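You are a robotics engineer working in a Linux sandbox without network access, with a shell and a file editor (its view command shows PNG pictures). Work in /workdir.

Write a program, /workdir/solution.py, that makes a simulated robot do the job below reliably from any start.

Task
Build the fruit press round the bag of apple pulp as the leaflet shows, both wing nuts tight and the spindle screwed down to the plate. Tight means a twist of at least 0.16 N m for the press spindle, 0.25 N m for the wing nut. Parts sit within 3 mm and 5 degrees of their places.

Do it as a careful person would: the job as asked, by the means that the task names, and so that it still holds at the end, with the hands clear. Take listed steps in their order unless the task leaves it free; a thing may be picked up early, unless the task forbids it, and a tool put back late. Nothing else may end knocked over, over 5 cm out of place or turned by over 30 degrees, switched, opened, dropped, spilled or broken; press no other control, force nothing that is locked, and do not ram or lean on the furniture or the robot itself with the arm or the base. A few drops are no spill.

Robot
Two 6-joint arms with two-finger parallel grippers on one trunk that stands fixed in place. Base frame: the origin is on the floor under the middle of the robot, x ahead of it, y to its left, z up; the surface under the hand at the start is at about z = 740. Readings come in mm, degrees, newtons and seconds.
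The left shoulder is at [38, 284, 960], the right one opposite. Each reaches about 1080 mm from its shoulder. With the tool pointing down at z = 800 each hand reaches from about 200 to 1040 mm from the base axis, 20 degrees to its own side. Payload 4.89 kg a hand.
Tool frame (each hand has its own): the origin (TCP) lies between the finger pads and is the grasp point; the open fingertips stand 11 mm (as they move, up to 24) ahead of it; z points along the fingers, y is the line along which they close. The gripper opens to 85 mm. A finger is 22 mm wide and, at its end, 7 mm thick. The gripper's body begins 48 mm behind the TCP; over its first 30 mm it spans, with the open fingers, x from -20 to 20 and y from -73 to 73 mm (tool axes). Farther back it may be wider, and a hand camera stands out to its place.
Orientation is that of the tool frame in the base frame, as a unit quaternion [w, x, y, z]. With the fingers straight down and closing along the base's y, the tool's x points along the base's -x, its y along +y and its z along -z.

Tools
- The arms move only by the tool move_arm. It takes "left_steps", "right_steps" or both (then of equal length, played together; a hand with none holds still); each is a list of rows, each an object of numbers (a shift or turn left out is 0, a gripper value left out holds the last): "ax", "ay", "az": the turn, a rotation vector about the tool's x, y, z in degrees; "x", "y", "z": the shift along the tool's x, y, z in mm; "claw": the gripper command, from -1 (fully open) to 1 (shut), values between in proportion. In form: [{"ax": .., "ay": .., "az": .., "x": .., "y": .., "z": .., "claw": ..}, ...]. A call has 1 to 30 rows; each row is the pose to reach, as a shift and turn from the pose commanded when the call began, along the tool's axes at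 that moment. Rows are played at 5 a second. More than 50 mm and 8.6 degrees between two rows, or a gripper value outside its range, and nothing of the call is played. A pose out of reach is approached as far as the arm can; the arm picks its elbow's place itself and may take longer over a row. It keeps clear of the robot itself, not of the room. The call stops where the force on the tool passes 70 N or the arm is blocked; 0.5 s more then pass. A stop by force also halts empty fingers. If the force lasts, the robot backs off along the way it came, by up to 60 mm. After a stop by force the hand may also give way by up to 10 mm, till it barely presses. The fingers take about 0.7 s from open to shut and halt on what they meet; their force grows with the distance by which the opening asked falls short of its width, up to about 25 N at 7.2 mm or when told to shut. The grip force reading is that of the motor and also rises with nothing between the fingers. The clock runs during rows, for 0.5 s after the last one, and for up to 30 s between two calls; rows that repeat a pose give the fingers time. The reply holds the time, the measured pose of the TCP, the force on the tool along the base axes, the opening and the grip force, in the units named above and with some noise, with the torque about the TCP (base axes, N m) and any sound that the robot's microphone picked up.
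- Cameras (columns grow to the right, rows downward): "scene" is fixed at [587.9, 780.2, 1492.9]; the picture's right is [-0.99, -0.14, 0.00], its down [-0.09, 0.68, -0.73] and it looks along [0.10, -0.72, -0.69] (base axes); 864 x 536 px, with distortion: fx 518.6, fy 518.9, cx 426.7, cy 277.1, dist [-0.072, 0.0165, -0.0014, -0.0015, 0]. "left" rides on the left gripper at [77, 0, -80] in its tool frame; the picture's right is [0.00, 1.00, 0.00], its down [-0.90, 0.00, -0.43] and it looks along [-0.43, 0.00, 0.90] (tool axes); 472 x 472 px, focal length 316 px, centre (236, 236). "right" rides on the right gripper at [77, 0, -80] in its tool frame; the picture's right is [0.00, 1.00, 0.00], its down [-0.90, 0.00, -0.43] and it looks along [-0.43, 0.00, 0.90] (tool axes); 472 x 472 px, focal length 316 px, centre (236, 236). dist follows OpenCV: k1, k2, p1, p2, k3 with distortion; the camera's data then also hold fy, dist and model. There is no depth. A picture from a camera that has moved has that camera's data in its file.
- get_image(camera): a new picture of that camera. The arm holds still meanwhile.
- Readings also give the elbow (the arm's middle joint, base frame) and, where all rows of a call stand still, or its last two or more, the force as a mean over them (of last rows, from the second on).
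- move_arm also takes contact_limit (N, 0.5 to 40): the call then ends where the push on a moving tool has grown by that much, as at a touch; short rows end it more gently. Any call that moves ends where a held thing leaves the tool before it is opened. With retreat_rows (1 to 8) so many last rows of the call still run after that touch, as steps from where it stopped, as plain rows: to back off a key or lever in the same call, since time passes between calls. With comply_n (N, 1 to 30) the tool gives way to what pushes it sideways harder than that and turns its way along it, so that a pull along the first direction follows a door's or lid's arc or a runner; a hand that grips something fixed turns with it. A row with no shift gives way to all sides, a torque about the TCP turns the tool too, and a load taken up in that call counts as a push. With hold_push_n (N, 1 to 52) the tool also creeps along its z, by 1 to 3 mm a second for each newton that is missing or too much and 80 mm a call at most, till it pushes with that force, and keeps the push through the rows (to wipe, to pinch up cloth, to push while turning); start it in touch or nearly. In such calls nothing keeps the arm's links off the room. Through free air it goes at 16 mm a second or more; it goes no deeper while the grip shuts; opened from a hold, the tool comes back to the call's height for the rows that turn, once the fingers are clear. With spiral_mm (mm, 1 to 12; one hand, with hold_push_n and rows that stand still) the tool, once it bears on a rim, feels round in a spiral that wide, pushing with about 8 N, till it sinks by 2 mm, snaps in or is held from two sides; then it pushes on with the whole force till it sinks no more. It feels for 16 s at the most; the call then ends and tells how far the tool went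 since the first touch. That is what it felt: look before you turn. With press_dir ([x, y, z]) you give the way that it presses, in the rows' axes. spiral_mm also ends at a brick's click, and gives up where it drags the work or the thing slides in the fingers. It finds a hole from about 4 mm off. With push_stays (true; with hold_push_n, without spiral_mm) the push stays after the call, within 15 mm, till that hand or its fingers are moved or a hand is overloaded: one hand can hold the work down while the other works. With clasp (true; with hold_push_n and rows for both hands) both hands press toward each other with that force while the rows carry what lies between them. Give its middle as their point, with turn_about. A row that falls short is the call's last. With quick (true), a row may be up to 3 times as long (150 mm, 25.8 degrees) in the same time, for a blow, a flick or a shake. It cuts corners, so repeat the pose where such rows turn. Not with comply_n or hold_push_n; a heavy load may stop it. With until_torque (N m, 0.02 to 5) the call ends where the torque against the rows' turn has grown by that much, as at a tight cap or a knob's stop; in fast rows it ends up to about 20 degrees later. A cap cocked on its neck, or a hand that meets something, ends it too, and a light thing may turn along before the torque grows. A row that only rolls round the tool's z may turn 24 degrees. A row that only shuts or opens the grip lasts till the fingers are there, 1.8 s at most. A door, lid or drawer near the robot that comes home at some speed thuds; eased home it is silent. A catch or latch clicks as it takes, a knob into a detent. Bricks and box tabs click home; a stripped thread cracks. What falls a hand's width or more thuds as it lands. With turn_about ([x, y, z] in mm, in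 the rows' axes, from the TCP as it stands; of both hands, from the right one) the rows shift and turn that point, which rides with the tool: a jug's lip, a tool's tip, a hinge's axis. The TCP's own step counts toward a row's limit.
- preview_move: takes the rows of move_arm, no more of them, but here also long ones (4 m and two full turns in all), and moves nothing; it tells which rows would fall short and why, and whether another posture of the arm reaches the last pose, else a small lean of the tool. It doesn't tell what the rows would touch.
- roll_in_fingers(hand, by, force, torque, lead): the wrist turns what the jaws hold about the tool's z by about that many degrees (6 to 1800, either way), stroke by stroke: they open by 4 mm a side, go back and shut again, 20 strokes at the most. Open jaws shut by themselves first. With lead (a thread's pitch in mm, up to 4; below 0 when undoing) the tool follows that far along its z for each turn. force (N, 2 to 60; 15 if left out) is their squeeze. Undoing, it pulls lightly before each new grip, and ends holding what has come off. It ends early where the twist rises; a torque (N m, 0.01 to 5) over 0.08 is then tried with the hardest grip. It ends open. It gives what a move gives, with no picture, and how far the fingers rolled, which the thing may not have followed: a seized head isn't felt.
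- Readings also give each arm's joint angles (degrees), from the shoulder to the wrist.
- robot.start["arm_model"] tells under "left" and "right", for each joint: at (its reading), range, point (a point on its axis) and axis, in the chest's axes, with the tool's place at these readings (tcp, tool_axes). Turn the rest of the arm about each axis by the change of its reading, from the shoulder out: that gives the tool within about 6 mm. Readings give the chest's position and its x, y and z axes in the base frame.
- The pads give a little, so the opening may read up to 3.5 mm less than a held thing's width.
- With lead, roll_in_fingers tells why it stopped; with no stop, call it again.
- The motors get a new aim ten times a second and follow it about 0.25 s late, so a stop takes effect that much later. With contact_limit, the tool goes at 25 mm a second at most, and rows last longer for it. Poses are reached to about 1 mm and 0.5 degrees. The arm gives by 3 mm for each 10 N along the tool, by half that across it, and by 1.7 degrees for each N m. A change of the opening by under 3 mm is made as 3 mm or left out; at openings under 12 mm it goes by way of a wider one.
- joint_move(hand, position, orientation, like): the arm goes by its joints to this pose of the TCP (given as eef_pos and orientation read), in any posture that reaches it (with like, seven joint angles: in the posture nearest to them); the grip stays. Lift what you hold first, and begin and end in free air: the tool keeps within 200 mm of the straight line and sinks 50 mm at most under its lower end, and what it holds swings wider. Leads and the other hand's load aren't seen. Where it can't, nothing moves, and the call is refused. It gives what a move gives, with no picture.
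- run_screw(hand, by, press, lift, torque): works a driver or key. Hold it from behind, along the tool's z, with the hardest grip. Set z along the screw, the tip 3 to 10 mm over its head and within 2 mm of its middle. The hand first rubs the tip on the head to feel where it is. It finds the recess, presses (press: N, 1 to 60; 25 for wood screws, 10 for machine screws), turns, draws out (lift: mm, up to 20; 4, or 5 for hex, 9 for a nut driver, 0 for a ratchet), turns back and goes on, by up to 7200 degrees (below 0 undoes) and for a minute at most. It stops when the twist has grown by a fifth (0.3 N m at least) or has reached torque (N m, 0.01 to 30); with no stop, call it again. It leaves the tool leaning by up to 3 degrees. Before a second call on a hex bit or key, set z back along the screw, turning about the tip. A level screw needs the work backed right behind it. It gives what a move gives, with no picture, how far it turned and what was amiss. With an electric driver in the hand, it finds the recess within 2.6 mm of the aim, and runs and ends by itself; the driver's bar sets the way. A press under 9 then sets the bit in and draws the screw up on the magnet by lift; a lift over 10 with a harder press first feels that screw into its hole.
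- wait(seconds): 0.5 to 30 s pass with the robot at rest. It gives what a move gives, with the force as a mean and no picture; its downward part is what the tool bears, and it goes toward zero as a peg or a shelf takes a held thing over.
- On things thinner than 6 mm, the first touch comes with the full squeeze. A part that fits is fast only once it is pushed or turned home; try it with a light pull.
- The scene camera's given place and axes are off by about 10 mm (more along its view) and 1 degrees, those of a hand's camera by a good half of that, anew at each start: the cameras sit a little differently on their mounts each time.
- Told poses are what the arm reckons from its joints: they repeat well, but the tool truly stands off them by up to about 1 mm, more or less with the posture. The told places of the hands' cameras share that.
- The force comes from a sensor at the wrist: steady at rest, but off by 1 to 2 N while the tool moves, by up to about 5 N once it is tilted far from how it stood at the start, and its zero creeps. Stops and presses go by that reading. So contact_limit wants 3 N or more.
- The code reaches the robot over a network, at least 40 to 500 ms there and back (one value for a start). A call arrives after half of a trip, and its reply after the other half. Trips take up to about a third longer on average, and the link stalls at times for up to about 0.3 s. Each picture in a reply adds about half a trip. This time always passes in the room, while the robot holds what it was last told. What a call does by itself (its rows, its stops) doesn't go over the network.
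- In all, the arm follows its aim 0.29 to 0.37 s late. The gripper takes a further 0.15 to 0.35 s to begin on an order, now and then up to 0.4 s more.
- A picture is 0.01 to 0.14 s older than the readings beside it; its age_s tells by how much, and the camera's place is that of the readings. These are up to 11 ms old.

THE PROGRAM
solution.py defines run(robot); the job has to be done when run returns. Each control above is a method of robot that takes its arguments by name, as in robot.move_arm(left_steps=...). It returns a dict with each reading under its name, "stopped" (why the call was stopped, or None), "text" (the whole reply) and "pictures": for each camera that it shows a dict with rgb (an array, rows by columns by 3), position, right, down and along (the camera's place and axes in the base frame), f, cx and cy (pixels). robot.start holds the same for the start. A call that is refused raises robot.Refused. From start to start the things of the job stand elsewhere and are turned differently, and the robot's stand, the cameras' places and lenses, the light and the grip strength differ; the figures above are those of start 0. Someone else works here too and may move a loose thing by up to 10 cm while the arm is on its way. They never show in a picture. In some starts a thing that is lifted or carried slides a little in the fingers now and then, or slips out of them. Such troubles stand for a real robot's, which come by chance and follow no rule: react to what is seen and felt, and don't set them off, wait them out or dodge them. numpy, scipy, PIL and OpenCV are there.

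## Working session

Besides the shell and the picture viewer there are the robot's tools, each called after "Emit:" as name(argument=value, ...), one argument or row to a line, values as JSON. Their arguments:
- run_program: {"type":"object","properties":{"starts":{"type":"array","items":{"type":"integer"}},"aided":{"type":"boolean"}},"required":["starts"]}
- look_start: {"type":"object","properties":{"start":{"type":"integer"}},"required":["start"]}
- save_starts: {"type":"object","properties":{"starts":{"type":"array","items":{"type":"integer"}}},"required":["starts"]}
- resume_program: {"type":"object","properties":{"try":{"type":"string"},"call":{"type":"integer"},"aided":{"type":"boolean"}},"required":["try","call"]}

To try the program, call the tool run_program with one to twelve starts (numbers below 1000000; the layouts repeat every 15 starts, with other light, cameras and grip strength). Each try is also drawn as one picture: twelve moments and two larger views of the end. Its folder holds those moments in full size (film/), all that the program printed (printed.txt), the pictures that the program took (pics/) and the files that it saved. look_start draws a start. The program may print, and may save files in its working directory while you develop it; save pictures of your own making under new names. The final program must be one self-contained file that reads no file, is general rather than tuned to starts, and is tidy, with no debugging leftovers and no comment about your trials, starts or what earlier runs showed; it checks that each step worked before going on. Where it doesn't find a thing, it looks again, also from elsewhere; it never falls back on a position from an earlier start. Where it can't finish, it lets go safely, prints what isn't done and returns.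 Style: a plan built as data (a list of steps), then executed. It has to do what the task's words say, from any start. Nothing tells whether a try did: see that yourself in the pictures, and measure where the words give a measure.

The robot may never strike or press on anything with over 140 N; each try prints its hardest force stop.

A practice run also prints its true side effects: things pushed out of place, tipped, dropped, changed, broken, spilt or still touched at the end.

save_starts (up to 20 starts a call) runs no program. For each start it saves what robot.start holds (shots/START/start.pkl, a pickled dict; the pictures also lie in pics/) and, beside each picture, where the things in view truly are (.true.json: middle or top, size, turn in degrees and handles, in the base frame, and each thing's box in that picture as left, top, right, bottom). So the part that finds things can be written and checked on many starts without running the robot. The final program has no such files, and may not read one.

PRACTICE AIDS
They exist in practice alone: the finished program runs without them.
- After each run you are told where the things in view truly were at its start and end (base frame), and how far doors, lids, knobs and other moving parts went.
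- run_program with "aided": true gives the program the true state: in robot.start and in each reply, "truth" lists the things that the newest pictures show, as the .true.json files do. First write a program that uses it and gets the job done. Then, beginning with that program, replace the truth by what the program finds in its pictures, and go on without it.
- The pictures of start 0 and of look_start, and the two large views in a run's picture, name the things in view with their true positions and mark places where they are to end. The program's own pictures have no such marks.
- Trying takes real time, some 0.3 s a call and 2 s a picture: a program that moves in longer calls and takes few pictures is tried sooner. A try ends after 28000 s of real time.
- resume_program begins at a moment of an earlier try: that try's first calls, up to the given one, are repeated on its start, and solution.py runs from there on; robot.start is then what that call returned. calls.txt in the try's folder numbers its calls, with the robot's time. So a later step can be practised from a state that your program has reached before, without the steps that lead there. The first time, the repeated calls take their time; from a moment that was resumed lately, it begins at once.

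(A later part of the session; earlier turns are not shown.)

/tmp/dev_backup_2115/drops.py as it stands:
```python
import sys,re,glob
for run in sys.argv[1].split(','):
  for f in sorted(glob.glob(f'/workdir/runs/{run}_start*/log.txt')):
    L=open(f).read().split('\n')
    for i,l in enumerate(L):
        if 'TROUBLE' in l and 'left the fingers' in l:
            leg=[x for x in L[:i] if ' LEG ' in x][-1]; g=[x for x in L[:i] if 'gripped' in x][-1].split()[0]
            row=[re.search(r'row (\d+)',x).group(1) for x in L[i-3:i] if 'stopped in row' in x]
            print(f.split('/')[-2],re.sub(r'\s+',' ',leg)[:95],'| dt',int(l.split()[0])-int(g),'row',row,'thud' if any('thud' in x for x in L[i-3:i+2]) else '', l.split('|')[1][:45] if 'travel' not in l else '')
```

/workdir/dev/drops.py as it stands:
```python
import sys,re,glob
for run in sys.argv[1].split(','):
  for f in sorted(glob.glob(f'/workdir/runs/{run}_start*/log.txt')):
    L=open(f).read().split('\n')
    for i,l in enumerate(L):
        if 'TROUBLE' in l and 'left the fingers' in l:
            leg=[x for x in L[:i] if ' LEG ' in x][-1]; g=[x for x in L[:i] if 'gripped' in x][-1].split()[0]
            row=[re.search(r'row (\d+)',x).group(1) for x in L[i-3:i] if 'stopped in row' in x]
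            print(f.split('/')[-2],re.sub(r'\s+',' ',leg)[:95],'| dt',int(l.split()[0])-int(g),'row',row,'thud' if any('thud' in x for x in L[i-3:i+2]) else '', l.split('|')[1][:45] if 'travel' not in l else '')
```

```bash
cd /workdir && cat dev/p3_parts.py dev/p5_plan.py
```

```text
# ---------------------------------------------------------------- shapes of the parts

class Solid:
    """A convex body given by its corners, with an optional bore along the z axis."""

    def __init__(self, corners, bore=0.0, step=3.0, least=1):
        self.corners, self.bore = np.asarray(corners, float), bore
        hull = ConvexHull(self.corners)
        self.planes = np.unique(hull.equations.round(5), axis=0)
        self.triangles = self.corners[hull.simplices]
        points, along, faces = [], [], []
        for face, (triangle, neighbours) in enumerate(zip(hull.simplices, hull.neighbors)):
            for k, other in enumerate(neighbours):
                a, b = self.corners[np.delete(triangle, k)]
                if other > face and hull.equations[face, :3] @ hull.equations[other, :3] < 0.9999:
                    count = max(least, round(norm(b - a) / step))
                    points += [a + (b - a) * (i + 0.5) / count for i in range(count)]
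                    along += [unit(b - a)] * count
                    faces += [hull.equations[[face, other], :3]] * count
        self.points, self.along, self.faces = np.array(points), np.array(along), np.array(faces)

    def outline(self, eye, edges):
        """Add the rim of the body and its sharp edges as seen from the eye."""
        facing = (self.faces * (eye - self.points)[:, None]).sum(2) > 0
        sharp = self.faces.prod(1).sum(1) < 0.5
        edges.add(self.points, self.along, self.faces.sum(1), ANY, (facing.sum(1) == 1) | (facing.all(1) & sharp))
        if self.bore:
            edges.ring([0, 0, self.corners[:, 2].max()], self.bore, int(8 + self.bore), ANY)

    def hides(self, eye, points, slack=0.4):
        """Which of the points lie in or behind the body."""
        start = points @ self.planes[:, :3].T + self.planes[:, 3] + slack
        rate = (eye - points) @ self.planes[:, :3].T
        crossing = -start / np.where(abs(rate) < 1e-9, 1e-9, rate)
        enter, leave = np.where(rate < 0, crossing, 0).max(1).clip(0), np.where(rate >= 0, crossing, 1).min(1).clip(None, 1)
        hidden = enter < leave
        if self.bore:
            radii = [norm((points + (eye - points) * part[:, None])[:, :2]) for part in (enter, leave)]
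            hidden &= np.maximum(*radii) > self.bore + slack
        return hidden

    def holds(self, points, slack=0.0):
        inside = (points @ self.planes[:, :3].T + self.planes[:, 3]).max(-1) <= slack
        return inside & (norm(points[..., :2]) >= self.bore - slack)

    def skin(self, step):
        """Points all over the surface, about a step apart."""
        points = []
        for a, b, c in self.triangles:
            count = int(max(norm(b - a), norm(c - a), norm(c - b)) / step * 1.5) + 1
            i, j = np.triu_indices(count + 1)
            points.append(a + np.outer(i, b - a) / count + np.outer(j - i, c - a) / count)
        points = np.vstack(points)
        points = points[norm(points[:, :2]) >= self.bore]
        return points[np.unique(np.round(points / step * 1.4), axis=0, return_index=True)[1]]


def box(xs, ys, zs):
    return Solid(list(itertools.product(xs, ys, zs)), least=7)


def lathe(profile, pose=np.eye(4), oval=1.0, bore=0.0):
    """A body of revolution from (radius, height) pairs."""
    sides = 48 if profile[0][0] > 12 else 24
    rings = [heading(np.arange(sides) * 360 / sides) * [radius, radius * oval, 0] + height * Z for radius, height in profile]
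    return Solid(carry(pose, np.vstack(rings)), bore)


def wing(side):
    return Solid([(side * x, y, z) for x, z in ((7, 2), (10.8, 5), (18.5, 12.2), (19.2, 16), (18.5, 20), (16, 19.7), (7, 11.5)) for y in (-1.9, 1.9)], step=2)


POST, STUD_TOP = 100.5, 189.0
SHAPES = {
    "pan": [lathe([(PAN_RADIUS - 4, 44), (PAN_RADIUS, 61.5)], bore=PAN_RADIUS - 4), lathe([(PAN_RADIUS - 4, 44), (PAN_RADIUS - 4, PAN_FLOOR)]),
            box((-114, -82), (-13, 13), (40, 50)), box((82, 114), (-13, 13), (40, 50)), box((-12, 12), (-106, -80), (44, 58))]
    + [lathe([(7, 50), (7, 165)], shift(side * POST)) for side in (-1, 1)]
    + [lathe([(4, 165), (4, STUD_TOP)], shift(side * POST)) for side in (-1, 1)],
    "bag": [lathe([(31, 0), (36, 7), (37, 16), (37, 46), (35, 57), (28, 66)], oval=0.77)],
    "stave": [box((-14.7, 14.7), (-4.85, 4.85), (0.3, 91.7))],
    "hoop": [lathe([(64.5, 0), (61.5, 16)], bore=45.5)],
    "plate": [lathe([(41, 0), (41, 13)]), lathe([(15, 13), (15, 41.5), (13.5, 43)])],
    "beam": [box((-115, 115), (-12, 12), (0, 15)), lathe([(18, 0), (18, 22)], bore=6.25)],
    "nut": [lathe([(8.8, 0), (7.65, 11.8)], bore=4.1), wing(-1), wing(1)],
    "spindle": [lathe([(5.7, 0), (5.7, 36)]), lathe([(5.7, 36), (5.7, 78.5)]), lathe([(9.9, 78.5), (9.9, 95.3), (8, 97.5)]),
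                lathe([(3.9, -43.7), (5.6, -43), (6.3, -41.3), (6.3, 41.3), (5.6, 43), (3.9, 43.7)], shift(z=88) @ turn(Y * 90))],
}


def finger_tip(opening):
    """How far the fingertips stand ahead of the TCP."""
    return float(np.interp(opening, [0, 30, 60, 85], [24, 23.6, 18.8, 11]))


@functools.lru_cache(maxsize=None)
def finger_solids(opening):
    tip, face = finger_tip(opening), opening / 2
    solids = []
    for side in (-1, 1):
        layers = [[(8, face, face + 7, tip), (11, face, face + 10, tip - 5), (11, face, face + 14, tip - 12), (11, face, face + 16, tip - 38)],
                  [(14, face + 6, face + 22, tip - 37), (20, face + 3, face + 33, tip - 46), (20, 8, 56 + 0.22 * opening, -58), (20, 8, 56 + 0.22 * opening, -90)]]
        for layer in layers:
            solids.append(Solid([(sign * x, side * y, z) for x, *ys, z in layer for y in ys for sign in (-1, 1)], step=99))
    return solids


HAND_SOLIDS = [box((-20, 20), (-40, 40), (-100, -48)), lathe([(42, -230), (42, -88)]),
               box((68, 102), (-17, 17), (-117, -79)), box((30, 90), (-12, 12), (-135, -100)), box((-55, -30), (-20, 20), (-119, -82))]


# ---------------------------------------------------------------- grasps

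@dataclass(eq=False)
class Grasp:
    pose: np.ndarray    # the TCP in the part's frame
    width: float        # of the part between the pads
    opening: float      # of the fingers as they come and go
    cost: float
    fits: bool          # exact enough to put the part into its seat
    spin: float = 0     # by which the closing fingers turn the part on the table


def grasp_family(bases, lowest, depth, width, opening, tilts, cost=0.0, fits=90, spins=(0,)):
    """Grasps down the z axis of each base that close along its y, the fingertips reaching down to `lowest`.

    They tilt about a point `depth` behind the tips; those tilted by no more than `fits` may seat the part.
    """
    grasps = []
    for base, yaw, tilt, spin in itertools.product(bases, (0, 180), sorted({sign * tilt for tilt in tilts for sign in (1, -1)}), spins):
        pivot = lowest + depth * np.cos(np.radians(tilt)) + 8 * np.sin(np.radians(abs(tilt)))
        pose = base @ shift(z=pivot) @ pointing(yaw, tilt) @ shift(z=depth - finger_tip(width))
        grasps.append(Grasp(pose, width, opening, cost + abs(abs(tilt) - tilts[0]) / 25 + max(tilt - 30, 0) / 30, abs(tilt) <= fits, spin))
    return grasps


def spins(step, span=360):
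    return [turn(Z * angle) for angle in range(0, span, step)]


def lying_bases(height, tilt=90.0):
    """Bases on a part's axis whose z points up when the part lies on its front or its back."""
    return [spin @ shift(z=height) @ turn(X * -tilt) @ turn(Z * 90) for spin in spins(180)]


@dataclass
class Handling:
    grasps: list
    twins: list         # turns that leave the part fit for its seat
    over: float = 0     # height over the seat where it is clear of the press
    entry: float = 0    # height over the seat just before it begins to enter
    home: float = 0     # a part that stops no higher than this over its seat has gone in
    guides: tuple = ()  # what shows best where the seat is
    lift: float = 10    # how far it has to rise to come free of where it rests
    aside: float = 3    # a part that is seen no farther than this beside its seat is in it


UPRIGHT, END_FOR_END = np.eye(4), shift(z=92) @ turn(X * 180)
HANDLING = {
    "pan": Handling(grasp_family([socket_pose(UPRIGHT, k) for k in range(8)], 3.5, 6, 16, 24, (0, 15)), [UPRIGHT], lift=0),
    "bag": Handling(grasp_family([UPRIGHT], 33, 15, 57, 76, (0, 12, 24, 36))
                    + grasp_family([turn(Z * 90)], 33, 15, 74, 85, (0, 12, 24, 36), 3, fits=-1)
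                    + grasp_family(lying_bases(33), -12, 15, 74, 85, (45, 35, 55, 20, 0), 3, fits=-1), spins(180), 42, 26, 22, ("pan",), 20, 2.2),
    "stave": Handling(grasp_family([UPRIGHT, END_FOR_END], 70.5, 8, 10, 24, (0, 15, 30, 45), fits=30)
                      + grasp_family([UPRIGHT, END_FOR_END], 70.5, 8, 10, 38, (15, 30), 1.3, 30, (-25, 25))
                      + grasp_family(lying_bases(46) + lying_bases(70) + lying_bases(22), -3, 5, 30, 44, (45, 30, 38, 52, 60, 68), 1, fits=0)
                      + grasp_family(lying_bases(46) + lying_bases(78) + lying_bases(14), -3, 5, 30, 38, (0, 15), 3, fits=-1)
                      + grasp_family(lying_bases(46), -3, 5, 30, 76, (45, 60), 4, 0, (-40, 40))
                      + grasp_family([turn(Z * 90) @ base for base in lying_bases(46)], -5, 8, 10, 24, (45, 30, 15, 0), 3, fits=-1),
                      spins(180) + [END_FOR_END @ spin for spin in spins(180)], 100, 21, 7, ("pan",)),
    "hoop": Handling(grasp_family([spin @ shift(y=53.5) for spin in spins(20)], 4.4, 6, 20, 40, (0, 12, 24, 36, 48), fits=36), spins(15), 34, 19, 6, ("pan", "stave")),
    "plate": Handling(grasp_family(spins(12, 180), 22.4, 10, 30, 44, (0, 12, 24, 36, 48), fits=36), spins(15), 46, 34, 14, ("pan", "hoop"), aside=2.2),
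    "beam": Handling(grasp_family([UPRIGHT], 4.3, 8, 36, 52, (0, 12, 24, 36))
                     + grasp_family([shift(side * 32) for side in (-1, 1)], 3.2, 6, 24, 33, (0, 20, 40), 3, fits=-1)
                     + grasp_family(spins(30, 180)[1:], 16.8, 4, 36, 48, (0, 20), 5, fits=-1), spins(180), 40, 29, 6),
    "nut": Handling(grasp_family([UPRIGHT], 3.2, 5, 16.5, 36, (0, 12, 24, 36, 48), fits=0)
                    + grasp_family([turn(Z * 20), turn(Z * -20)], 3.2, 5, 16.5, 36, (12, 24, 36, 48), 1, fits=-1)
                    + grasp_family([turn(Z * angle) for angle in (0, 20, -20)], 3.2, 5, 16.5, 27, (0, 12, 24, 36, 48, 58), 2.5, fits=-1)
                    + grasp_family([UPRIGHT], 3.2, 5, 16.5, 50, (12, 24, 36, 48), 4, -1, (-45, 45))
                    + grasp_family([turn(Z * 90)], 8, 6, 39, 54, (0, 12, 24, 36, 48), 0.5, fits=-1)
                    + grasp_family(lying_bases(16, 98), -4.5, 5, 39, 54, (44, 38, 50, 20, 0), 3, fits=-1)
                    + grasp_family(lying_bases(16, 98), -3, 5, 39, 48, (44, 38, 50, 20, 0), 4.5, fits=-1)
                    + grasp_family([base @ turn(Z * 90) for base in lying_bases(9)], -5, 5, 16, 30, (0, 20, 40), 6, fits=-1),
                    spins(15), 16, 6, 9, ("pan", "beam"), aside=5),
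    "spindle": Handling(grasp_family([UPRIGHT], 78.3, 10, 20, 40, (0, 12, 24))
                        + grasp_family([turn(Z * angle) for angle in range(60, 121, 10)], 41.5, 16, 12, 28, (60, 66), 1.5)
                        + grasp_family(lying_bases(57, 87), -6.3, 6, 12, 28, (27, 20, 36, 0), 3)
                        + grasp_family([base @ turn(Z * 90) @ shift(side * 27) for base in lying_bases(88, 87) for side in (-1, 1)],
                                       -7, 6, 12.6, 26, (0, 20, 40), 4, fits=-1), spins(10), 18, 7, 10, ("beam",), 45, 5),
}
PRESS_GRASPS = (grasp_family([turn(Z * angle) @ shift(0, 83, 58) @ turn(X * -28) for angle in (*range(-40, 41, 10), 140, 160, 200, 220)], -7, 5, 9, 18, (0,))
                + [Grasp(spin @ shift(104, 0, 45) @ pointing(180, 45) @ shift(z=-14), 26, 44, 0, False) for spin in spins(180)])
SET_DOWN = 20.0


@dataclass
class Thread:
    pitch: float
    catch: float        # the turn that lets it catch
    travel: float       # from there to where it is tight
    twist: float        # what to tighten it to
    opening: float      # of the fingers as they go back for a new stroke
    rise: float         # of the hand meanwhile


THREADS = {"nut": Thread(1.25, 72, 7.5, 0.42, 52, 0), "spindle": Thread(5, 16, 25.5, 0.34, 85, 13)}
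ROLL_SENSE = {"left": -1, "right": 1}


@dataclass(eq=False)
class Seat:
    """A part's place in the pan's frame."""
    name: str
    kind: str
    pose: np.ndarray


SEATS = ([Seat("the bag in the pan", "bag", shift(z=PAN_FLOOR))]
         + [Seat(f"stave {k + 1} in its socket", "stave", socket_pose(UPRIGHT, k)) for k in range(8)]
         + [Seat("the hoop on the staves", "hoop", shift(z=129)), Seat("the plate on the bag", "plate", shift(z=116)),
            Seat("the beam on the posts", "beam", shift(z=165))]
         + [Seat(f"wing nut {k + 1} on its post", "nut", shift(side * POST, 0, STUD_TOP - 1)) for k, side in enumerate((-1, 1))]
         + [Seat("the spindle in the beam", "spindle", shift(z=185))])


# ---------------------------------------------------------------- room and routes

@functools.lru_cache(maxsize=None)
def gripper_points(opening):
    return np.vstack([solid.skin(5) for solid in finger_solids(opening)] + [solid.skin(8) for solid in HAND_SOLIDS])


def tool_points(opening, kind=None, held=None):
    """Points on the gripper, and on the part that it holds, in the tool frame."""
    points = gripper_points(round(opening))
    return points if kind is None else np.vstack([points, carry(held, skin_of(kind, 5))])


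class Room:
    """The space over the table that is free."""

    def __init__(self, heights):
        self.heights = heights
        self.close = TABLE + 1.5 + cv2.dilate(heights, disc(2))
        self.ample = TABLE + 14 + cv2.dilate(heights, np.ones((27, 27)))
        coarse = cv2.dilate(heights, np.ones((5, 5)))[::5, ::5]
        self.tops = np.c_[CORNER + 5 * CELL * np.argwhere(coarse > 0), TABLE + coarse[coarse > 0]]

    def admits(self, hand, tool, points, ample=False):
        """Whether the tool with these points on it, and the wrist behind it, touch nothing."""
        points = carry(tool, points)
        if (points[:, 2] < (self.ample if ample else self.close)[cells_of(points)]).any():
            return False
        elbow, *wrist = arm_shape(hand, solve_arm(hand, tool)[0])[1]
        links = np.vstack([wrist, np.linspace(wrist[0], elbow, 5)[1:3]])
        offsets = links[:, None] - self.tops[self.tops[:, 2] > links[:, 2].min() - 80]
        return bool(links[:, 2].min() > TABLE + 80 and (norm(np.maximum(offsets, [-np.inf, -np.inf, 0])) > (80 if ample else 68)).all())

    def covers(self, part):
        """Whether something lies over the part."""
        points = carry(part.pose, skin_of(part.kind, 5))
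        return bool((TABLE + self.heights[cells_of(points)] > points[:, 2].max() + 3).any())


def foot_of(hand):
    return carry(MIRROR[hand], ARM_FOOT)


def at_ease(hand, *poses):
    """Whether the arm reaches these poses with something to spare."""
< truncated lines 272-377 >
...pose[2, 2] / pose[2, 1]))
            pose = shift(z=-15 * askew) @ pose @ shift(z=46) @ turn(X * pitch * (abs(pitch) < 3)) @ shift(z=-46)
        clearance = carry(pose, skin_of(part.kind, 5))[:, 2].min() - TABLE
        pose = shift(z=-clearance * (clearance < 3)) @ pose
    if grasp.spin and abs(pose[2, :3]).max() > 0.98:
        pivot = shift(*carry(pose @ grasp.pose, 17 * Z))
        pose = pivot @ turn(Z * grasp.spin) @ inverse(pivot) @ pose
    return pose


def backed_off(tool, letting_go=False):
    """The pose from which the fingers slide in, or to which they slide out."""
    return tool @ shift(z=-70 if tool[2, 2] > -0.55 else -28 if letting_go and tool[2, 2] < -0.8 else -45)


def can_come_and_go(room, hand, tool, back, grasp):
    """Whether the open fingers can slide between these poses, and shut at the first."""
    return (room.admits(hand, tool, tool_points(grasp.width))
            and all(room.admits(hand, pose, tool_points(grasp.opening)) for pose in [tool] + between(tool, back, 16)))


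def drawn_out(room, part, tool):
    """Where the tool takes a part first: straight up, or back along its fingers from under something."""
    return backed_off(tool) if room.covers(part) else shift(z=HANDLING[part.kind].lift) @ tool


def can_take(room, hand, part, grasp):
    tool = taken_at(part, grasp) @ grasp.pose
    if tool[2, 2] > -0.35 or not at_ease(hand, tool, backed_off(tool)) or not can_come_and_go(room, hand, tool, backed_off(tool), grasp):
        return False
    free, points = drawn_out(room, part, tool), tool_points(grasp.width, part.kind, inverse(grasp.pose))
    return at_ease(hand, free) and climb_is_free(room, hand, climb(hand, free, points, TABLE + 120), points)


def reaches_goal(hand, goal, grasp, over):
    tool = goal @ grasp.pose
    return tool[2, 2] < -0.35 and at_ease(hand, shift(z=over) @ tool, tool, backed_off(tool, True))


def can_put(room, hand, kind, goal, grasp, over):
    tool = goal @ grasp.pose
    if not reaches_goal(hand, goal, grasp, over) or not can_come_and_go(room, hand, tool, backed_off(tool, True), grasp):
        return False
    points = tool_points(grasp.width, kind, inverse(grasp.pose))
    return climb_is_free(room, hand, climb(hand, shift(z=over) @ tool, points, TABLE + 210), points)


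def ways_to_take(room, part):
    grasps = sorted(HANDLING[part.kind].grasps, key=lambda grasp: grasp.cost)
    return [(hand, grasp) for grasp in grasps for hand in HANDS if can_take(room, hand, part, grasp)]


def seatings(kind, goal):
    """The poses through which a part goes in its seat while it is held."""
    return [goal, goal @ turn(Z * -THREADS[kind].catch)] if kind in THREADS else [goal]


def way_to_seat(room, hand, grasp, seat, pan):
    """The best of the poses in which this grasp can put a part into the seat, or None."""
    handling = HANDLING[seat.kind]
    goals = [pan @ seat.pose @ twin for twin in handling.twins if grasp.fits]
    goals = [goal for goal in goals if reaches_goal(hand, goal, grasp, handling.over)]

    def awkwardness(goal):
        joints, stretch = solve_arm(hand, goal @ grasp.pose)
        wanted = -90 * ROLL_SENSE[hand] if seat.kind in THREADS and lean_of(grasp.pose) > 179 else 0
        return abs(joints[5] - wanted) + abs(joints[4] - 90) + 2 * max(stretch - 780, 0)

    return next((goal for goal in sorted(goals, key=awkwardness)
                 if all(can_put(room, hand, seat.kind, pose, grasp, handling.over) for pose in seatings(seat.kind, goal))), None)


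def free_spots(scene, room, part, rest, step, keep_out=np.False_):
    """Poses for a part that rests in this way on bare table, the handiest first."""
    radius = norm(carry(rest, skin_of(part.kind, 5))[:, :2]).max()
    bare = np.uint8((room.heights == 0) & (scene.table > 0) & ~keep_out)
    clearance = cv2.distanceTransform(np.pad(bare, 1), cv2.DIST_L2, 5)[1:-1, 1:-1] * CELL
    places = np.stack(np.meshgrid(np.arange(630, 930, step), np.arange(-500, 620, step)), -1).reshape(-1, 2)
    spare = clearance[cells_of(places)] - min(radius, 30)
    cost = norm(places - scene.pan.pose[:2, 3]) + 0.3 * norm(places - part.pose[:2, 3]) - 5 * np.minimum(spare, 65)
    for place in places[spare > 18][np.argsort(cost[spare > 18])][:400]:
        for yaw in range(0, 360, 30):
            pose = stand(*place, TABLE, yaw) @ rest
            if clearance[cells_of(carry(pose, skin_of(part.kind, 8)))].min() > 18:
                yield pose


def way_to_table(scene, room, part, takes, seat=None, keep_out=np.False_):
    """A leg that stands the part up where a hand can take it on to the seat, if one is given; or None."""
    handling = HANDLING[part.kind]
    plain = [(hand, grasp) for grasp in handling.grasps for hand in HANDS if grasp.fits and grasp.cost < 0.5]
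    onward = [(hand, grasp) for hand, grasp in plain if seat is None or way_to_seat(room, hand, grasp, seat, scene.pan.pose) is not None]
    ends = [UPRIGHT, END_FOR_END] if part.kind == "stave" else [UPRIGHT]
    takes = [(hand, grasp) for hand, grasp in takes if any((end @ grasp.pose)[2, 2] < -0.35 for end in ends)]
    for count in (6, 40):
        for spot in free_spots(scene, room, part, UPRIGHT, 15.0, keep_out) if takes and onward and part.kind != "spindle" else ():
            if all(norm(foot_of(hand)[:2] - spot[:2, 3]) > 890 for hand in {hand for hand, _ in onward}):
                continue
            ways = ((hand, grasp, spot @ end) for hand, grasp in takes[:count] for end in ends if can_put(room, hand, part.kind, spot @ end, grasp, SET_DOWN))
            way = next(ways, None)
            if way and any(can_take(room, hand, Part(part.kind, spot), grasp) for hand, grasp in onward):
                return Leg(part, *way)
    return None


def straight_way(scene, room, part, takes, seat):
    """A leg that brings the part into the seat, or None."""
    ways = ((hand, grasp, way_to_seat(room, hand, grasp, seat, scene.pan.pose)) for hand, grasp in takes)
    return next((Leg(part, *way, seat) for way in ways if way[2] is not None), None)


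def way_to_lay(scene, room, part, takes, seat):
    """A leg that lays the part on its side in another place or direction, from where it can go on; or None."""
    for rest in (look.rest for look in LOOKS if look.kind == part.kind and lean_of(look.rest) > 45 and takes):
        for spot in itertools.islice(free_spots(scene, room, part, rest, 45.0), 360):
            ways = ((hand, grasp, spot @ side) for hand, grasp in takes[:30] for side in spins(180) if can_put(room, hand, part.kind, spot @ side, grasp, SET_DOWN))
            way, laid = next(ways, None), Part(part.kind, spot)
            onward = [take for take in ways_to_take(room, laid) if take[1].cost < 3.5] if way else []
            if onward and (straight_way(scene, room, laid, onward, seat) or way_to_table(scene, room, laid, onward, seat)):
                return Leg(part, *way)
    return None


def next_leg(scene, seat):
    """The next leg on the cheapest way of a loose part into the seat, or None; grasps that were tried in vain cost more."""
    options = []
    for part in (part for part in scene.loose if part.kind == seat.kind):
        room = scene.room(part)
        takes = sorted(ways_to_take(room, part), key=lambda take: take[1].cost + scene.tried[take])
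        leg = straight_way(scene, room, part, takes, seat)
        cost = 8 * room.covers(part) + norm(part.pose[:2, 3] - scene.pan.pose[:2, 3]) / 600 + (leg.grasp.cost if leg else 4)
        options.append((cost, leg, (scene, room, part, takes, seat)))
    legs = (leg or way_to_table(*case) or way_to_lay(*case) for _, leg, case in sorted(options, key=lambda option: option[0]))
    return next(filter(None, legs), None)


def pan_is_handy(scene, pan, seats, spindle_takes, spare):
    """Whether, with the pan at this pose, an upright hand gets over every seat and the spindle can be brought."""
    staves = [part.pose[:3, 3] for part in scene.loose if part.kind == "stave"] or [pan[:3, 3]]
    stave_hand = min(HANDS, key=lambda hand: norm(foot_of(hand) - np.mean(staves, 0)))
    for seat in seats:
        handling = HANDLING[seat.kind]
        over = shift(z=max(handling.over, 28)) @ pan @ seat.pose @ next(grasp.pose for grasp in handling.grasps if grasp.cost == 0)
        hands = {"stave": [stave_hand], "nut": HANDS, "spindle": HANDS}.get(seat.kind)
        if hands and all(solve_arm(hand, over)[1] > MAX_STRETCH - spare for hand in hands):
            return False
        if seat.kind == "spindle" and spindle_takes and not any(
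                all(solve_arm(hand, shift(z=handling.over) @ pose @ grasp.pose)[1] < MAX_STRETCH - spare and reaches_goal(hand, pose, grasp, handling.over)
                    for pose in seatings(seat.kind, goal))
                for hand, grasp in spindle_takes for goal in [pan @ seat.pose @ twin for twin in handling.twins[::2]]):
            return False
    return True


def swept_by_pan(start, goal):
    """The cells that the pan's feet may cross on a straight way, and those that its upper parts cross."""
    feet, whole = np.zeros((2, *CELLS), np.uint8)
    for pose in [start] + between(start, goal, 8, 4):
        row, column = cells_of(pose[:3, 3])
        cv2.circle(feet, (int(column), int(row)), int((PAN_RADIUS + 5) / CELL), 1, -1)
        whole[cells_of(carry(pose, skin_of("pan", 5)))] = 1
    return feet > 0, cv2.dilate(whole, disc(7)) > 0


def newly_swept(start, goal):
    """The same, less those that the pan covers to begin with."""
    (feet, whole), (under, around) = swept_by_pan(start, goal), swept_by_pan(start, start)
    return feet & ~under, whole & ~(under | around)


def in_pans_way(scene, feet, whole):
    """The loose parts that the pan would meet in these cells."""
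    skins = [(part, carry(part.pose, skin_of(part.kind, 5))) for part in scene.loose]
    return [part for part, points in skins if (feet[cells_of(points)] | whole[cells_of(points)] & (points[:, 2] > TABLE + 35)).any()]


def handy_place(scene, shunned=None):
    """The nearest pose of the pan that is handy, that it can be pulled to, and that is well away from a shunned point."""
    start, seats = scene.pan.pose, [seat for seat in SEATS if seat not in scene.seated]
    spindles = [part for part in scene.loose if part.kind == "spindle"]
    takes = [take for take in ways_to_take(Room(scene.clutter), spindles[0]) if take[1].fits] if spindles else []
    takes = [take for hand in HANDS for take in [take for take in takes if take[0] == hand][::-3][:6]]
    if shunned is None and pan_is_handy(scene, start, seats, takes, 10):
        return start
    moves = np.array(list(itertools.product(range(-240, 161, 10), range(-240, 241, 10), [0] if scene.seated else range(-60, 61, 10))))
    costs = norm(moves[:, :2]) + 1.3 * abs(moves[:, 2])
    if shunned is not None:
        distances = norm(start[:2, 3] + moves[:, :2] - shunned[:2])
        costs = np.where(distances > norm(start[:2, 3] - shunned[:2]) + 45, costs + 3 * np.maximum(165 - distances, 0), np.inf)
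    inland = cv2.distanceTransform(scene.table, cv2.DIST_L2, 5) * CELL
    movable = functools.lru_cache(None)(lambda part: part.kind != "spindle" and bool(ways_to_take(scene.room(part), part)))
    best, best_cost = None, np.inf
    for cost, (dx, dy, spin) in sorted(zip(costs, moves.tolist())):
        if cost >= best_cost:
            break
        goal = shift(dx, dy) @ start @ turn(Z * spin)
        if inland[cells_of(goal[:3, 3])] < PAN_RADIUS + 10 or not pan_is_handy(scene, goal, seats, takes, 18):
            continue
        feet, whole = newly_swept(start, goal)
        if (scene.clutter[feet] > 0).any() or (scene.clutter[whole] > 35).any():
            continue
        blockers = in_pans_way(scene, feet, whole)
        if cost + 50 * len(blockers) < best_cost and all(map(movable, blockers)) and (not scene.seated or way_to_pull(scene, goal, blockers)):
            best, best_cost = goal, cost + 50 * len(blockers)
    if best is None:
        raise Trouble("there is no place within reach for the pan")
    return best


def leg_out_of_the_way(scene, goal):
    """A leg that moves a part which the pan would meet, or which the press built at this pose would shut in; or None."""
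    moving = goal is not scene.pan.pose
    blockers = in_pans_way(scene, *newly_swept(scene.pan.pose, goal)) if moving else []
    for part in blockers + [part for part in scene.loose if part.kind != "spindle"]:
        last = max(k for k, seat in enumerate(SEATS) if seat.kind == part.kind)
        press = np.maximum(scene.clutter, height_map([Part("pan", goal)] + [Part(seat.kind, goal @ seat.pose) for seat in SEATS[:last]]))
        if part in blockers or not ways_to_take(Room(press), part):
            room = scene.room(part)
            later = Room(np.maximum(room.heights, press))
            leg = way_to_table(scene, later, part, ways_to_take(room, part), None, np.logical_or(*swept_by_pan(scene.pan.pose, goal)))
            if leg:
                return leg
    if blockers:
        raise Trouble(f"a {blockers[0].kind} cannot be got out of the pan's way")
    return None


def view_of_press(room, hand, pan):
    """A tool pose from which the camera sees both posts, side by side."""
    middle = carry(pan, 165 * Z)
    axis = np.cross(unit((middle - foot_of(hand)) * [1, 1, 0]), Z)
    for tilt, distance in itertools.product(range(0, 41, 10), (110, 160)):
        poses = [shift(*middle) @ turn(axis * tilt) @ pointing(yaw_of(pan) + spin) @ shift(z=-distance) for spin in (90, -90)]
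        poses = [pose for pose in poses if at_ease(hand, pose) and room.admits(hand, pose, tool_points(85), True)]
        if poses:
            return min(poses, key=lambda pose: abs(solve_arm(hand, pose)[0][5]))
    raise Trouble(f"the {hand} camera cannot get over the press")


def way_to_pull(scene, goal, without=()):
    """A hand and a grasp that can pull the pan to this pose, or None: on a socket while it is empty, else on its rim or a lug."""
    start, others = scene.pan.pose, scene.room(*scene.press, *without)
    room = others if scene.seated else scene.room()
    ahead = unit(goal[:3, 3] - start[:3, 3]) @ start[:3, :3]
    if scene.seated:
        leads = [(unit(grasp.pose[:3, 3] * [1, 1, 0]) @ ahead, grasp) for grasp in PRESS_GRASPS]
        costs = [(-abs(lead + 0.02), grasp) for lead, grasp in leads if abs(lead) > 0.93]
    else:
        costs = [(grasp.cost - grasp.pose[:3, 3] @ ahead / 50, grasp) for grasp in HANDLING["pan"].grasps]
    for (_, grasp), hand in itertools.product(sorted(costs, key=lambda entry: entry[0]), HANDS):
        tool, tools = start @ grasp.pose, [pose @ grasp.pose for pose in between(start, goal, 12, 6)]
        if (at_ease(hand, tool, backed_off(tool), *tools, backed_off(tools[-1], True)) and can_come_and_go(room, hand, tool, backed_off(tool), grasp)
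                and all(others.admits(hand, pose, tool_points(grasp.opening)) for pose in tools)):
            return hand, grasp
    return None
```

```bash
cd /workdir && cat dev/p4_see.py; cat /tmp/w1.py; python dev/drops.py 023 024 025 026 2>&1 | tail -40
```

```text
# ---------------------------------------------------------------- finding the parts

@dataclass(eq=False)
class Part:
    kind: str
    pose: np.ndarray


def marks_of(kind, eye):
    """The edges of a part that a camera at the eye can expect to see, in the part's frame."""
    edges = pan_edges(eye) if kind == "pan" else Edges()
    for solid in SHAPES[kind][{"pan": 5, "spindle": 2}.get(kind, 0):]:
        solid.outline(eye, edges)
    if kind == "spindle":
        edges.ring([0, 0, 97.5], 8, 24, ANY)
        edges.ring([0, 0, 95.3], 9.9, 24, ANY)
        for side in unit(np.cross(Z, eye)) * [[-1], [1]]:
            edges.line(5.7 * side + 40 * Z, 5.7 * side + 76 * Z, 6, side, ANY)
    if kind == "beam":
        for side in (-1, 1):
            edges.ring([side * POST, 0, 15], 4.75, 10, ANY)
    return edges


def model_of(group, others=(), frame=None):
    """The edges of parts that move as one, less those that they or the others hide.

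    They are given in `frame`, or else in the frame of the first part.
    """
    frame = group[0].pose if frame is None else frame
    near = [other for other in others if other not in group and norm(other.pose[:3, 3] - frame[:3, 3]) < 260]
    places = {part: inverse(frame) @ part.pose for part in [*group, *near]}

    def model(eye):
        edges = Edges()
        for part in group:
            place = places[part]
            marks = marks_of(part.kind, carry(inverse(place), eye))
            shown = np.arange(len(marks.points))
            for other, other_place in places.items():
                slack = -0.5 if other not in group else 1.5 if other.kind == "pan" else 0.4
                points, lens = carry(inverse(other_place) @ place, marks.points), carry(inverse(other_place), eye)
                for solid in SHAPES[other.kind]:
                    shown = shown[~solid.hides(lens, points[shown], slack)]
            edges.add(carry(place, marks.points[shown]), marks.along[shown] @ place[:3, :3].T, marks.out[shown] @ place[:3, :3].T, marks.kind[shown])
        return edges
    return model


def mask_gripper(picture, mount, opening):
    """Mark the pixels that the fingers cover."""
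    onboard = Picture(picture.rgb, mount, picture.focal, picture.centre)
    for solid in finger_solids(round(opening)):
        cv2.fillConvexPoly(picture.clear, cv2.convexHull(onboard.project(solid.corners).clip(-3000, 3000).astype(np.int32)), 0)
    picture.clear[-32:] = 0


def table_tint(pictures):
    """The table's red and blue against its green in one camera, as logarithms."""
    pixels = np.log(np.vstack([picture.rgb[:300:4, ::4].reshape(-1, 3) for picture in pictures]) + 4)
    tints = pixels[:, [0, 2]] - pixels[:, 1:2]
    return np.median(tints[(tints < -0.08).all(1)], 0)


def colour_maps(picture):
    """For each colour, where the picture shows it."""
    pixels = np.log(cv2.GaussianBlur(picture.rgb, (0, 0), 0.6) + 4)
    red, blue = np.moveaxis(pixels[..., [0, 2]] - pixels[..., 1:2] - picture.tint, 2, 0)
    green = (red < 0.12) & (abs(blue) < 0.12)
    light = pixels.mean(2) - np.median(pixels[..., 1][green] if green.sum() > 500 else pixels[..., 1])
    return {"green": green, "not green": ~green, "white": (red > 0.1) & (red < 0.34) & (blue > 0.08) & (light > -0.25),
            "wood": (red > 0.18) & (red < 0.56) & (blue < 0.04) & (blue > -0.4) & (light > -0.6) & ((blue < -0.1) | (light > -0.3)),
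            "orange": (red > 0.6) | ((red > 0.45) & (blue > -0.06) & (light > -0.3)),
            "brown": (red > 0.28) & (red < 0.65) & (blue > -0.1) & (light < -0.3)}


CELL, CORNER, CELLS = 1.5, np.array([540.0, -750.0]), (440, 1120)


def lying(height, middle, tilt=90.0, roll=0.0):
    """The pose of a part on its side: the point of its axis at `middle` lies this high over the origin."""
    return shift(z=height) @ turn(X * tilt) @ turn(Z * roll) @ shift(z=-middle)


@dataclass
class Look:
    """How a kind of part may lie, and the colours of level cuts through it there."""
    kind: str
    rest: np.ndarray
    period: float
    cuts: tuple
    freedom: tuple = LEVEL


LOOKS = [Look("pan", np.eye(4), 360, ((48, "orange"),)),
         Look("hoop", np.eye(4), 0, ((15.5, "white"),), LEVEL_ROUND),
         Look("plate", np.eye(4), 0, ((12.5, "wood"), (42.5, "white")), LEVEL_ROUND),
         Look("bag", shift(z=3), 180, ((60, "wood"),), (5, 5, 3, 0, 0, 10)),
         Look("beam", np.eye(4), 180, ((14.5, "orange"),)),
         Look("spindle", shift(z=6), 180, ((94, "brown"), (102.5, "white"))),
         Look("stave", np.eye(4), 180, ((91.5, "wood"), (75, "wood"), (2, "wood")), (5, 5, 5, 0, 0, 10)),
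         Look("stave", shift(z=8), 180, ((99.5, "wood"), (85, "wood"), (30, "wood")), (5, 5, 5, 0, 0, 10)),
         Look("nut", np.eye(4), 180, ((11.5, "white"), (19.5, "white"))),
         Look("stave", lying(5, 46), 180, ((9.5, "wood"),), (5, 5, 5, 5, 20, 10)),
         Look("stave", lying(15, 46, roll=90), 180, ((29, "wood"), (15, "wood")), (5, 5, 3, 2, 0, 10)),
         Look("nut", lying(7.5, 10, 98), 360, ((7.5, "white"),), (5, 5, 1, 2, 10, 20)),
         Look("spindle", lying(8, 48.5, 87), 360, ((9, "not green"),), (5, 5, 2, 1, 3, 10)),
         Look("bag", lying(28.5, 33), 360, ((40, "wood"),), (5, 5, 3, 3, 3, 10))]
SEATED_HOOP = Look("hoop", shift(z=129), 0, ((144.5, "white"),))
COUNTS = {"stave": 8, "nut": 2}
COLOURS = {"pan": {"orange"}, "beam": {"orange"}, "hoop": {"white"}, "nut": {"white"}, "bag": {"wood"}, "stave": {"wood"},
           "plate": {"wood", "white"}, "spindle": {"brown", "white"}}


class Survey:
    """What a set of pictures from above says about level cuts through the work table."""

    def __init__(self, pictures):
        self.pictures = pictures
        self.colours = [colour_maps(picture) for picture in pictures]
        pixels = np.stack(np.meshgrid(*[np.arange(n) + 0.5 for n in pictures[0].grey.shape[::-1]]), -1)
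        self.weights = [np.float32(np.clip((-picture.rays(pixels)[..., 2] - 0.55) / 0.25, 0, 1) * picture.clear) for picture in pictures]
        self.green = self.cut(0, "green")
        _, labels, stats, _ = cv2.connectedComponentsWithStats(cv2.erode(np.uint8(self.green > 0.6), np.ones((3, 3))))
        self.table = np.zeros(CELLS, np.uint8)
        cv2.fillConvexPoly(self.table, cv2.convexHull(cv2.findNonZero(np.uint8(labels == 1 + stats[1:, 4].argmax()))), 1)

    def cut(self, height, colour):
        """For each cell at this height over the table, the share of the pictures that show the colour there."""
        total = np.zeros((*CELLS, 2), np.float32)
        for picture, colours, weight in zip(self.pictures, self.colours, self.weights):
            frame = np.stack([Y * CELL, X * CELL, np.r_[CORNER, TABLE + height] - picture.eye], 1)
            lens = np.array([[picture.focal, 0, picture.centre[0] - 0.5], [0, picture.focal, picture.centre[1] - 0.5], Z])
            total += cv2.warpPerspective(np.dstack([colours[colour] * weight, weight]), lens @ picture.pose[:3, :3].T @ frame,
                                         CELLS[::-1], flags=cv2.INTER_LINEAR | cv2.WARP_INVERSE_MAP)
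        return total[..., 0] / np.maximum(total[..., 1], 0.6)

    def guesses(self, look, count):
        """Frames on the table at which the cuts agree best with the look, each with its score."""
        solids = SHAPES[look.kind]
        radius = max(norm(carry(look.rest, solid.corners)[:, :2]).max() for solid in solids)
        span = np.arange(-int(radius / CELL) - 7, int(radius / CELL) + 8) * CELL
        best, best_yaw = np.zeros((2, *CELLS), np.float32)
        stencils = []
        for height, colour in look.cuts:
            cells = carry(inverse(look.rest), np.stack(np.meshgrid(span, span, [height], indexing="ij"), -1)[:, :, 0])
            inside = np.float32(np.any([solid.holds(cells, 0.3) for solid in solids], 0))
            around = cv2.dilate(inside, disc(5)) - cv2.dilate(inside, disc(1))
            stencils.append((self.cut(height, colour), inside / inside.sum() - around / around.sum()))
        for yaw in np.arange(0, look.period or 1, min(15, 260 / radius)):
            spin = cv2.getRotationMatrix2D((len(span) // 2,) * 2, yaw, 1)
            score = np.mean([cv2.filter2D(cut, -1, cv2.warpAffine(stencil, spin, stencil.shape)) for cut, stencil in stencils], 0)
            best_yaw[score > best] = yaw
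            best = np.maximum(best, score)
        best *= self.table
        rows, columns = np.nonzero((best == cv2.dilate(best, disc(6))) & (best > 0.15))
        peaks = sorted(zip(best[rows, columns], rows, columns), reverse=True)[:count]
        return [(score, stand(*(CORNER + CELL * np.array([i, j])), TABLE, best_yaw[i, j])) for score, i, j in peaks]

    def views_of(self, pose, count=6):
        """The pictures that show a place from nearest."""
        place = pose[:3, 3]
        showing = [picture for picture in self.pictures if picture.shows(picture.project(place))]
        return sorted(showing, key=lambda picture: norm(picture.eye - place))[:count]

    def fitted(self, part, frame, freedom, known):
        """Move a part onto its edges in the pictures; tells the share of them that was found."""
        views = self.views_of(frame)
        for reaches in ((6, 4, 3), (3, 2, 1.5)):
            pose, share = fit_edges(views, model_of([part], known, frame), frame, freedom, reaches)
            part.pose, frame = pose @ inverse(frame) @ part.pose, pose
        return share

    def find(self, kind, count, known):
        """Up to `count` parts of this kind that are not among the known ones."""
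        found = []
        for look in (look for look in LOOKS if look.kind == kind):
            for score, frame in self.guesses(look, 2 * COUNTS.get(kind, 1) + 3):
                part = Part(kind, frame @ look.rest)
                if score > 0.2 and not any(overlap(part, other) > 0.5 for other in known):
                    share = self.fitted(part, frame, look.freedom, known)
                    if share > 0.4 and score * share > 0.16:
                        found.append((share + 0.5 * score, part))
        parts = []
        for _, part in sorted(found, key=lambda entry: -entry[0]):
            if len(parts) < count and not any(overlap(part, other) > 0.15 for other in parts + known):
                parts.append(part)
        return parts

    def find_press(self, press):
        """The pose of a partly built press: near where it was, or else where the hoop on it or the pan shows now."""
        before, model, options = press[0].pose, model_of(press), []
        yaw = yaw_of(before)

        def guesses():
            yield before
            if any(part.kind == "hoop" for part in press):
                for (_, guess), spin in itertools.product(self.guesses(SEATED_HOOP, 1), (0, 8, -8, 16, -16, 24, -24)):
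                    yield stand(*guess[:3, 3], yaw + spin)
            for _, guess in self.guesses(LOOKS[0], 5):
                yield stand(*guess[:3, 3], yaw + wrap(yaw_of(guess) - yaw, 180))

        for guess in guesses():
            options.append(fit_edges(self.views_of(guess), model, guess, LEVEL, (8, 6, 4, 3, 2, 1.5)))
            if options[-1][1] > 0.45:
                break
        return max(options, key=lambda option: option[1])[0]

    def find_near(self, seat, known):
        """A part that lies in this place, or a little over or beside it; or None."""
        views, best, best_share = self.views_of(seat.pose), None, 0.4
        model = model_of([seat], known)
        for offset in [(0, 0, z) for z in (0, 8, 16, 24)] + [(*heading(angle)[:2] * 7, z) for angle in range(0, 360, 60) for z in (0, 20)]:
            pose, share = fit_edges(views, model, seat.pose @ shift(*offset), (5, 5, 5, 4, 4, 8), (6, 4, 3, 2, 1.5))
            if share > best_share + 0.05:
                best, best_share = Part(seat.kind, pose), share
            if best_share > 0.7:
                break
        return best

    def mark_strays(self, kind, known):
        """Add the colour "stray": a colour of this kind where no known part accounts for it; where one may hide it, it counts in part."""
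        for picture, colours in zip(self.pictures, self.colours):
            hidden, explained = silhouette(picture, known), silhouette(picture, [part for part in known if COLOURS[kind] & COLOURS[part.kind]])
            stray = np.any([colours[name] for name in COLOURS[kind]], 0) & ~explained
            colours["stray"] = np.float32(np.maximum(stray, 0.35 * (hidden & ~colours["green"])))

    def search(self, kind, known, fixtures):
        """A part that rests anyhow on the table, the known parts or the fixtures; or None.

        Its shape is fitted into the stray colour first, and then to the edges.
        """
        self.mark_strays(kind, known)
        low = height_map(known)
        high = np.maximum(low, fixtures)
        ceiling, best, level = cv2.dilate(high, np.ones((41, 41))) + 30, *np.zeros((2, *CELLS), np.float32)
        for height in range(6, 210, 12):
            cut = cv2.GaussianBlur(self.cut(height, "stray"), (0, 0), 2) * ((low < height) & (height < ceiling)) - 0.2 * (fixtures > 0)
            level[cut > best + 0.02] = height
            best = np.maximum(best, cut)
        best *= cv2.erode(self.table, disc(3)) * (cv2.dilate(fixtures, np.ones((61, 61))) < 45)
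        found = []
        for _ in range(10):
            i, j = np.unravel_index(best.argmax(), CELLS)
            if best[i, j] < 0.5:
                break
            cv2.circle(best, (int(j), int(i)), 30, 0, -1)
            seed = np.r_[CORNER + CELL * np.array([i, j]), TABLE + level[i, j]]
            anyhow = self.shape_at(kind, seed, low, high)
            level_poses = [self.shape_at(kind, seed, low, high, look.rest) for look in LOOKS if look.kind == kind]
            for pose in level_poses + [anyhow @ turn(Z * roll) for roll in (0, 30, -30, 90)]:
                part = Part(kind, pose)
                share = self.fitted(part, middle_of(part), (5, 5, 5, 10, 10, 10), known)
                if carry(part.pose, skin_of(kind, 5))[:, 2].min() > TABLE - 5 and not any(overlap(part, other) > 0.15 for other in known):
                    found.append((share, part))
            if any(share > 0.7 for share, _ in found):
                break
        share, part = max(found, key=lambda entry: entry[0], default=(0, None))
        return part if share > 0.55 else None

    def shape_at(self, kind, seed, low, high, rest=None):
        """The pose near a point in which a part, borne at a height between two maps, is most covered by the stray colour.

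        It is bred from random poses: from all, or from those that differ from `rest` by a level turn.
        """
        random, count, axes = np.random.default_rng(0), 2400 if rest is None else 480, np.ones(3) if rest is None else Z
        middle = skin_of(kind, 4).mean(0)
        points = random.choice(skin_of(kind, 4), 90) - middle
        views = [(picture, cv2.GaussianBlur(self.colours[self.pictures.index(picture)]["stray"], (0, 0), 1.2)) for picture in self.views_of(shift(*seed))]
        turns = Rotation.random(count, random_state=0)
        if rest is not None:
            turns = Rotation.from_rotvec(np.outer(random.uniform(0, 2 * np.pi, count), Z)) * Rotation.from_matrix(rest[:3, :3])
        places = seed - turns.apply(0.8 * random.choice(points, count))
        for spread in np.geomspace(8, 0.7, 9):
            clouds = places[:, None] + points @ turns.as_matrix().transpose(0, 2, 1)
            rise = np.clip(0, *[(TABLE + heights[cells_of(clouds)] - clouds[..., 2]).max(1) + slack for heights, slack in ((low, -2), (high, 0))])
            scores = np.mean([sample(stray, picture.project(clouds + rise[:, None, None] * Z)).mean(1) for picture, stray in views], 0)
            parents = np.tile(np.argsort(-scores)[:count // 12], 12)
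            jitter = random.normal(0, spread, (2, count, 3)) * (np.arange(count) >= count // 12)[:, None]
            places = (places + rise[:, None] * Z)[parents] + 0.6 * jitter[0]
            turns = Rotation.from_rotvec(jitter[1] * axes / norm(points).max()) * turns[parents]
        return shift(*places[0]) @ turn(turns[0].as_rotvec(degrees=True)) @ shift(*-middle)

    def clutter(self, parts):
        """Heights over the table of what is neither bare table nor one of the parts."""
        unknown = np.uint8(self.green < 0.15) & self.table
        for part in parts:
            if part.kind != "spindle" or lean_of(part.pose) > 20:
                unknown[cv2.dilate(np.uint8(height_map([part]) > 0), disc(8 if part.kind == "pan" else 3)) > 0] = 0
        unknown = np.uint8(ndimage.binary_fill_holes(cv2.morphologyEx(unknown, cv2.MORPH_OPEN, disc(3))))
        count, labels, stats, _ = cv2.connectedComponentsWithStats(unknown)
        white, depth = self.cut(15, "white"), cv2.distanceTransform(unknown, cv2.DIST_L2, 3) * CELL
        heights = np.zeros(CELLS, np.float32)
        for label in range(1, count):
            cells, area = labels == label, stats[label, 4] * CELL ** 2
            if area > 30000 or stats[label, 1] + stats[label, 3] > CELLS[0] - 10:
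                heights[cells] = np.minimum(25 + 1.5 * depth[cells], 300)
            else:
                heights[cells] = 23 if area > 14000 or white[cells].mean() > 0.4 else 41
        return heights


def disc(radius):
    return cv2.getStructuringElement(cv2.MORPH_ELLIPSE, (2 * radius + 1,) * 2)


@functools.lru_cache(maxsize=None)
def skin_of(kind, step):
    return np.vstack([solid.skin(step) for solid in SHAPES[kind]])


def middle_of(part):
    """A level frame in the middle of a part."""
    return shift(*carry(part.pose, skin_of(part.kind, 5)).mean(0))


def silhouette(picture, parts):
    """The pixels that the parts cover."""
    covered = np.zeros(picture.grey.shape, np.uint8)
    for part in parts:
        uv = picture.project(carry(part.pose, skin_of(part.kind, 2))).astype(int)
        uv = uv[((uv >= 0) & (uv < covered.shape[::-1])).all(1)]
        covered[uv[:, 1], uv[:, 0]] = 1
    return cv2.dilate(covered, disc(3)) > 0


def overlap(part, other):
    """The share of a part's surface that lies inside another part."""
    if norm(part.pose[:3, 3] - other.pose[:3, 3]) > 250:
        return 0.0
    points = carry(inverse(other.pose) @ part.pose, skin_of(part.kind, 6))
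    return float(np.any([solid.holds(points, 1.0) for solid in SHAPES[other.kind]], 0).mean())


def cells_of(points):
    """Row and column of the map cells under these points."""
    index = np.round((points[..., :2] - CORNER) / CELL).astype(int)
    return index[..., 0].clip(0, CELLS[0] - 1), index[..., 1].clip(0, CELLS[1] - 1)


def height_map(parts):
    """The height of the parts over each cell of the table."""
    heights = np.zeros(CELLS, np.float32)
    for part in parts:
        points = carry(part.pose, skin_of(part.kind, 2))
        np.maximum.at(heights, cells_of(points), points[:, 2] - TABLE)
    return cv2.morphologyEx(heights, cv2.MORPH_CLOSE, np.ones((2, 2)))
import sys; sys.path.insert(0,'/workdir/dev'); from lib import *
ims=[]
for f in sys.argv[1:]:
    d=load(glob.glob(f'/workdir/runs/{f}')[0]); p=d['pic']; parts=[Part(*q) for q in d['parts']]; group=[parts[i] for i in d['group']]
    fr=group[0].pose; e=model_of(group,parts,fr)(carry(inverse(fr),p.eye)); 
    im=cv2.resize(np.uint8(p.rgb[...,::-1]),None,fx=1.4,fy=1.4)
    for P,c in ((fr,(0,255,255)),(d['change']@fr,(255,0,0))):
        uv=p.project(carry(P,e.points)); 
        for q in uv[p.shows(uv)]*1.4: cv2.circle(im,(int(q[0]),int(q[1])),1,c,-1)
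    ims.append(im)
sheet(ims,2)
023_start17  547 LEG stave left tilt 0 w 10 [855.2, 325.1, 832.0] -> stave 7 in its socket | dt 4 row ['9'] thud 
023_start17  835 LEG stave left tilt 45 w 30 [843.6, 478.0, 744.5] -> [915.0, 280.0, 832.0] | dt 8 row ['28']  
023_start20  269 LEG stave left tilt 0 w 10 [850.1, 303.0, 739.5] -> stave 3 in its socket | dt 6 row ['20'] thud 
023_start20  710 LEG stave left tilt 0 w 10 [647.4, 483.8, 740.0] -> stave 8 in its socket | dt 6 row ['20'] thud 
023_start24  429 LEG stave left tilt 0 w 10 [750.6, 713.4, 739.9] -> stave 5 in its socket | dt 5 row ['14'] thud 
023_start25  79 LEG stave left tilt 0 w 10 [734.8, 214.9, 739.1] -> [825.0, 25.0, 740.0] | dt 3 row ['6']  
023_start26  89 LEG bag right tilt 12 w 57 [796.2, -119.5, 745.6] -> the bag in the pan | dt 4 row ['6']  
023_start26  463 LEG stave left tilt 0 w 10 [642.9, 397.1, 739.8] -> stave 5 in its socket | dt 3 row ['6'] thud 
```

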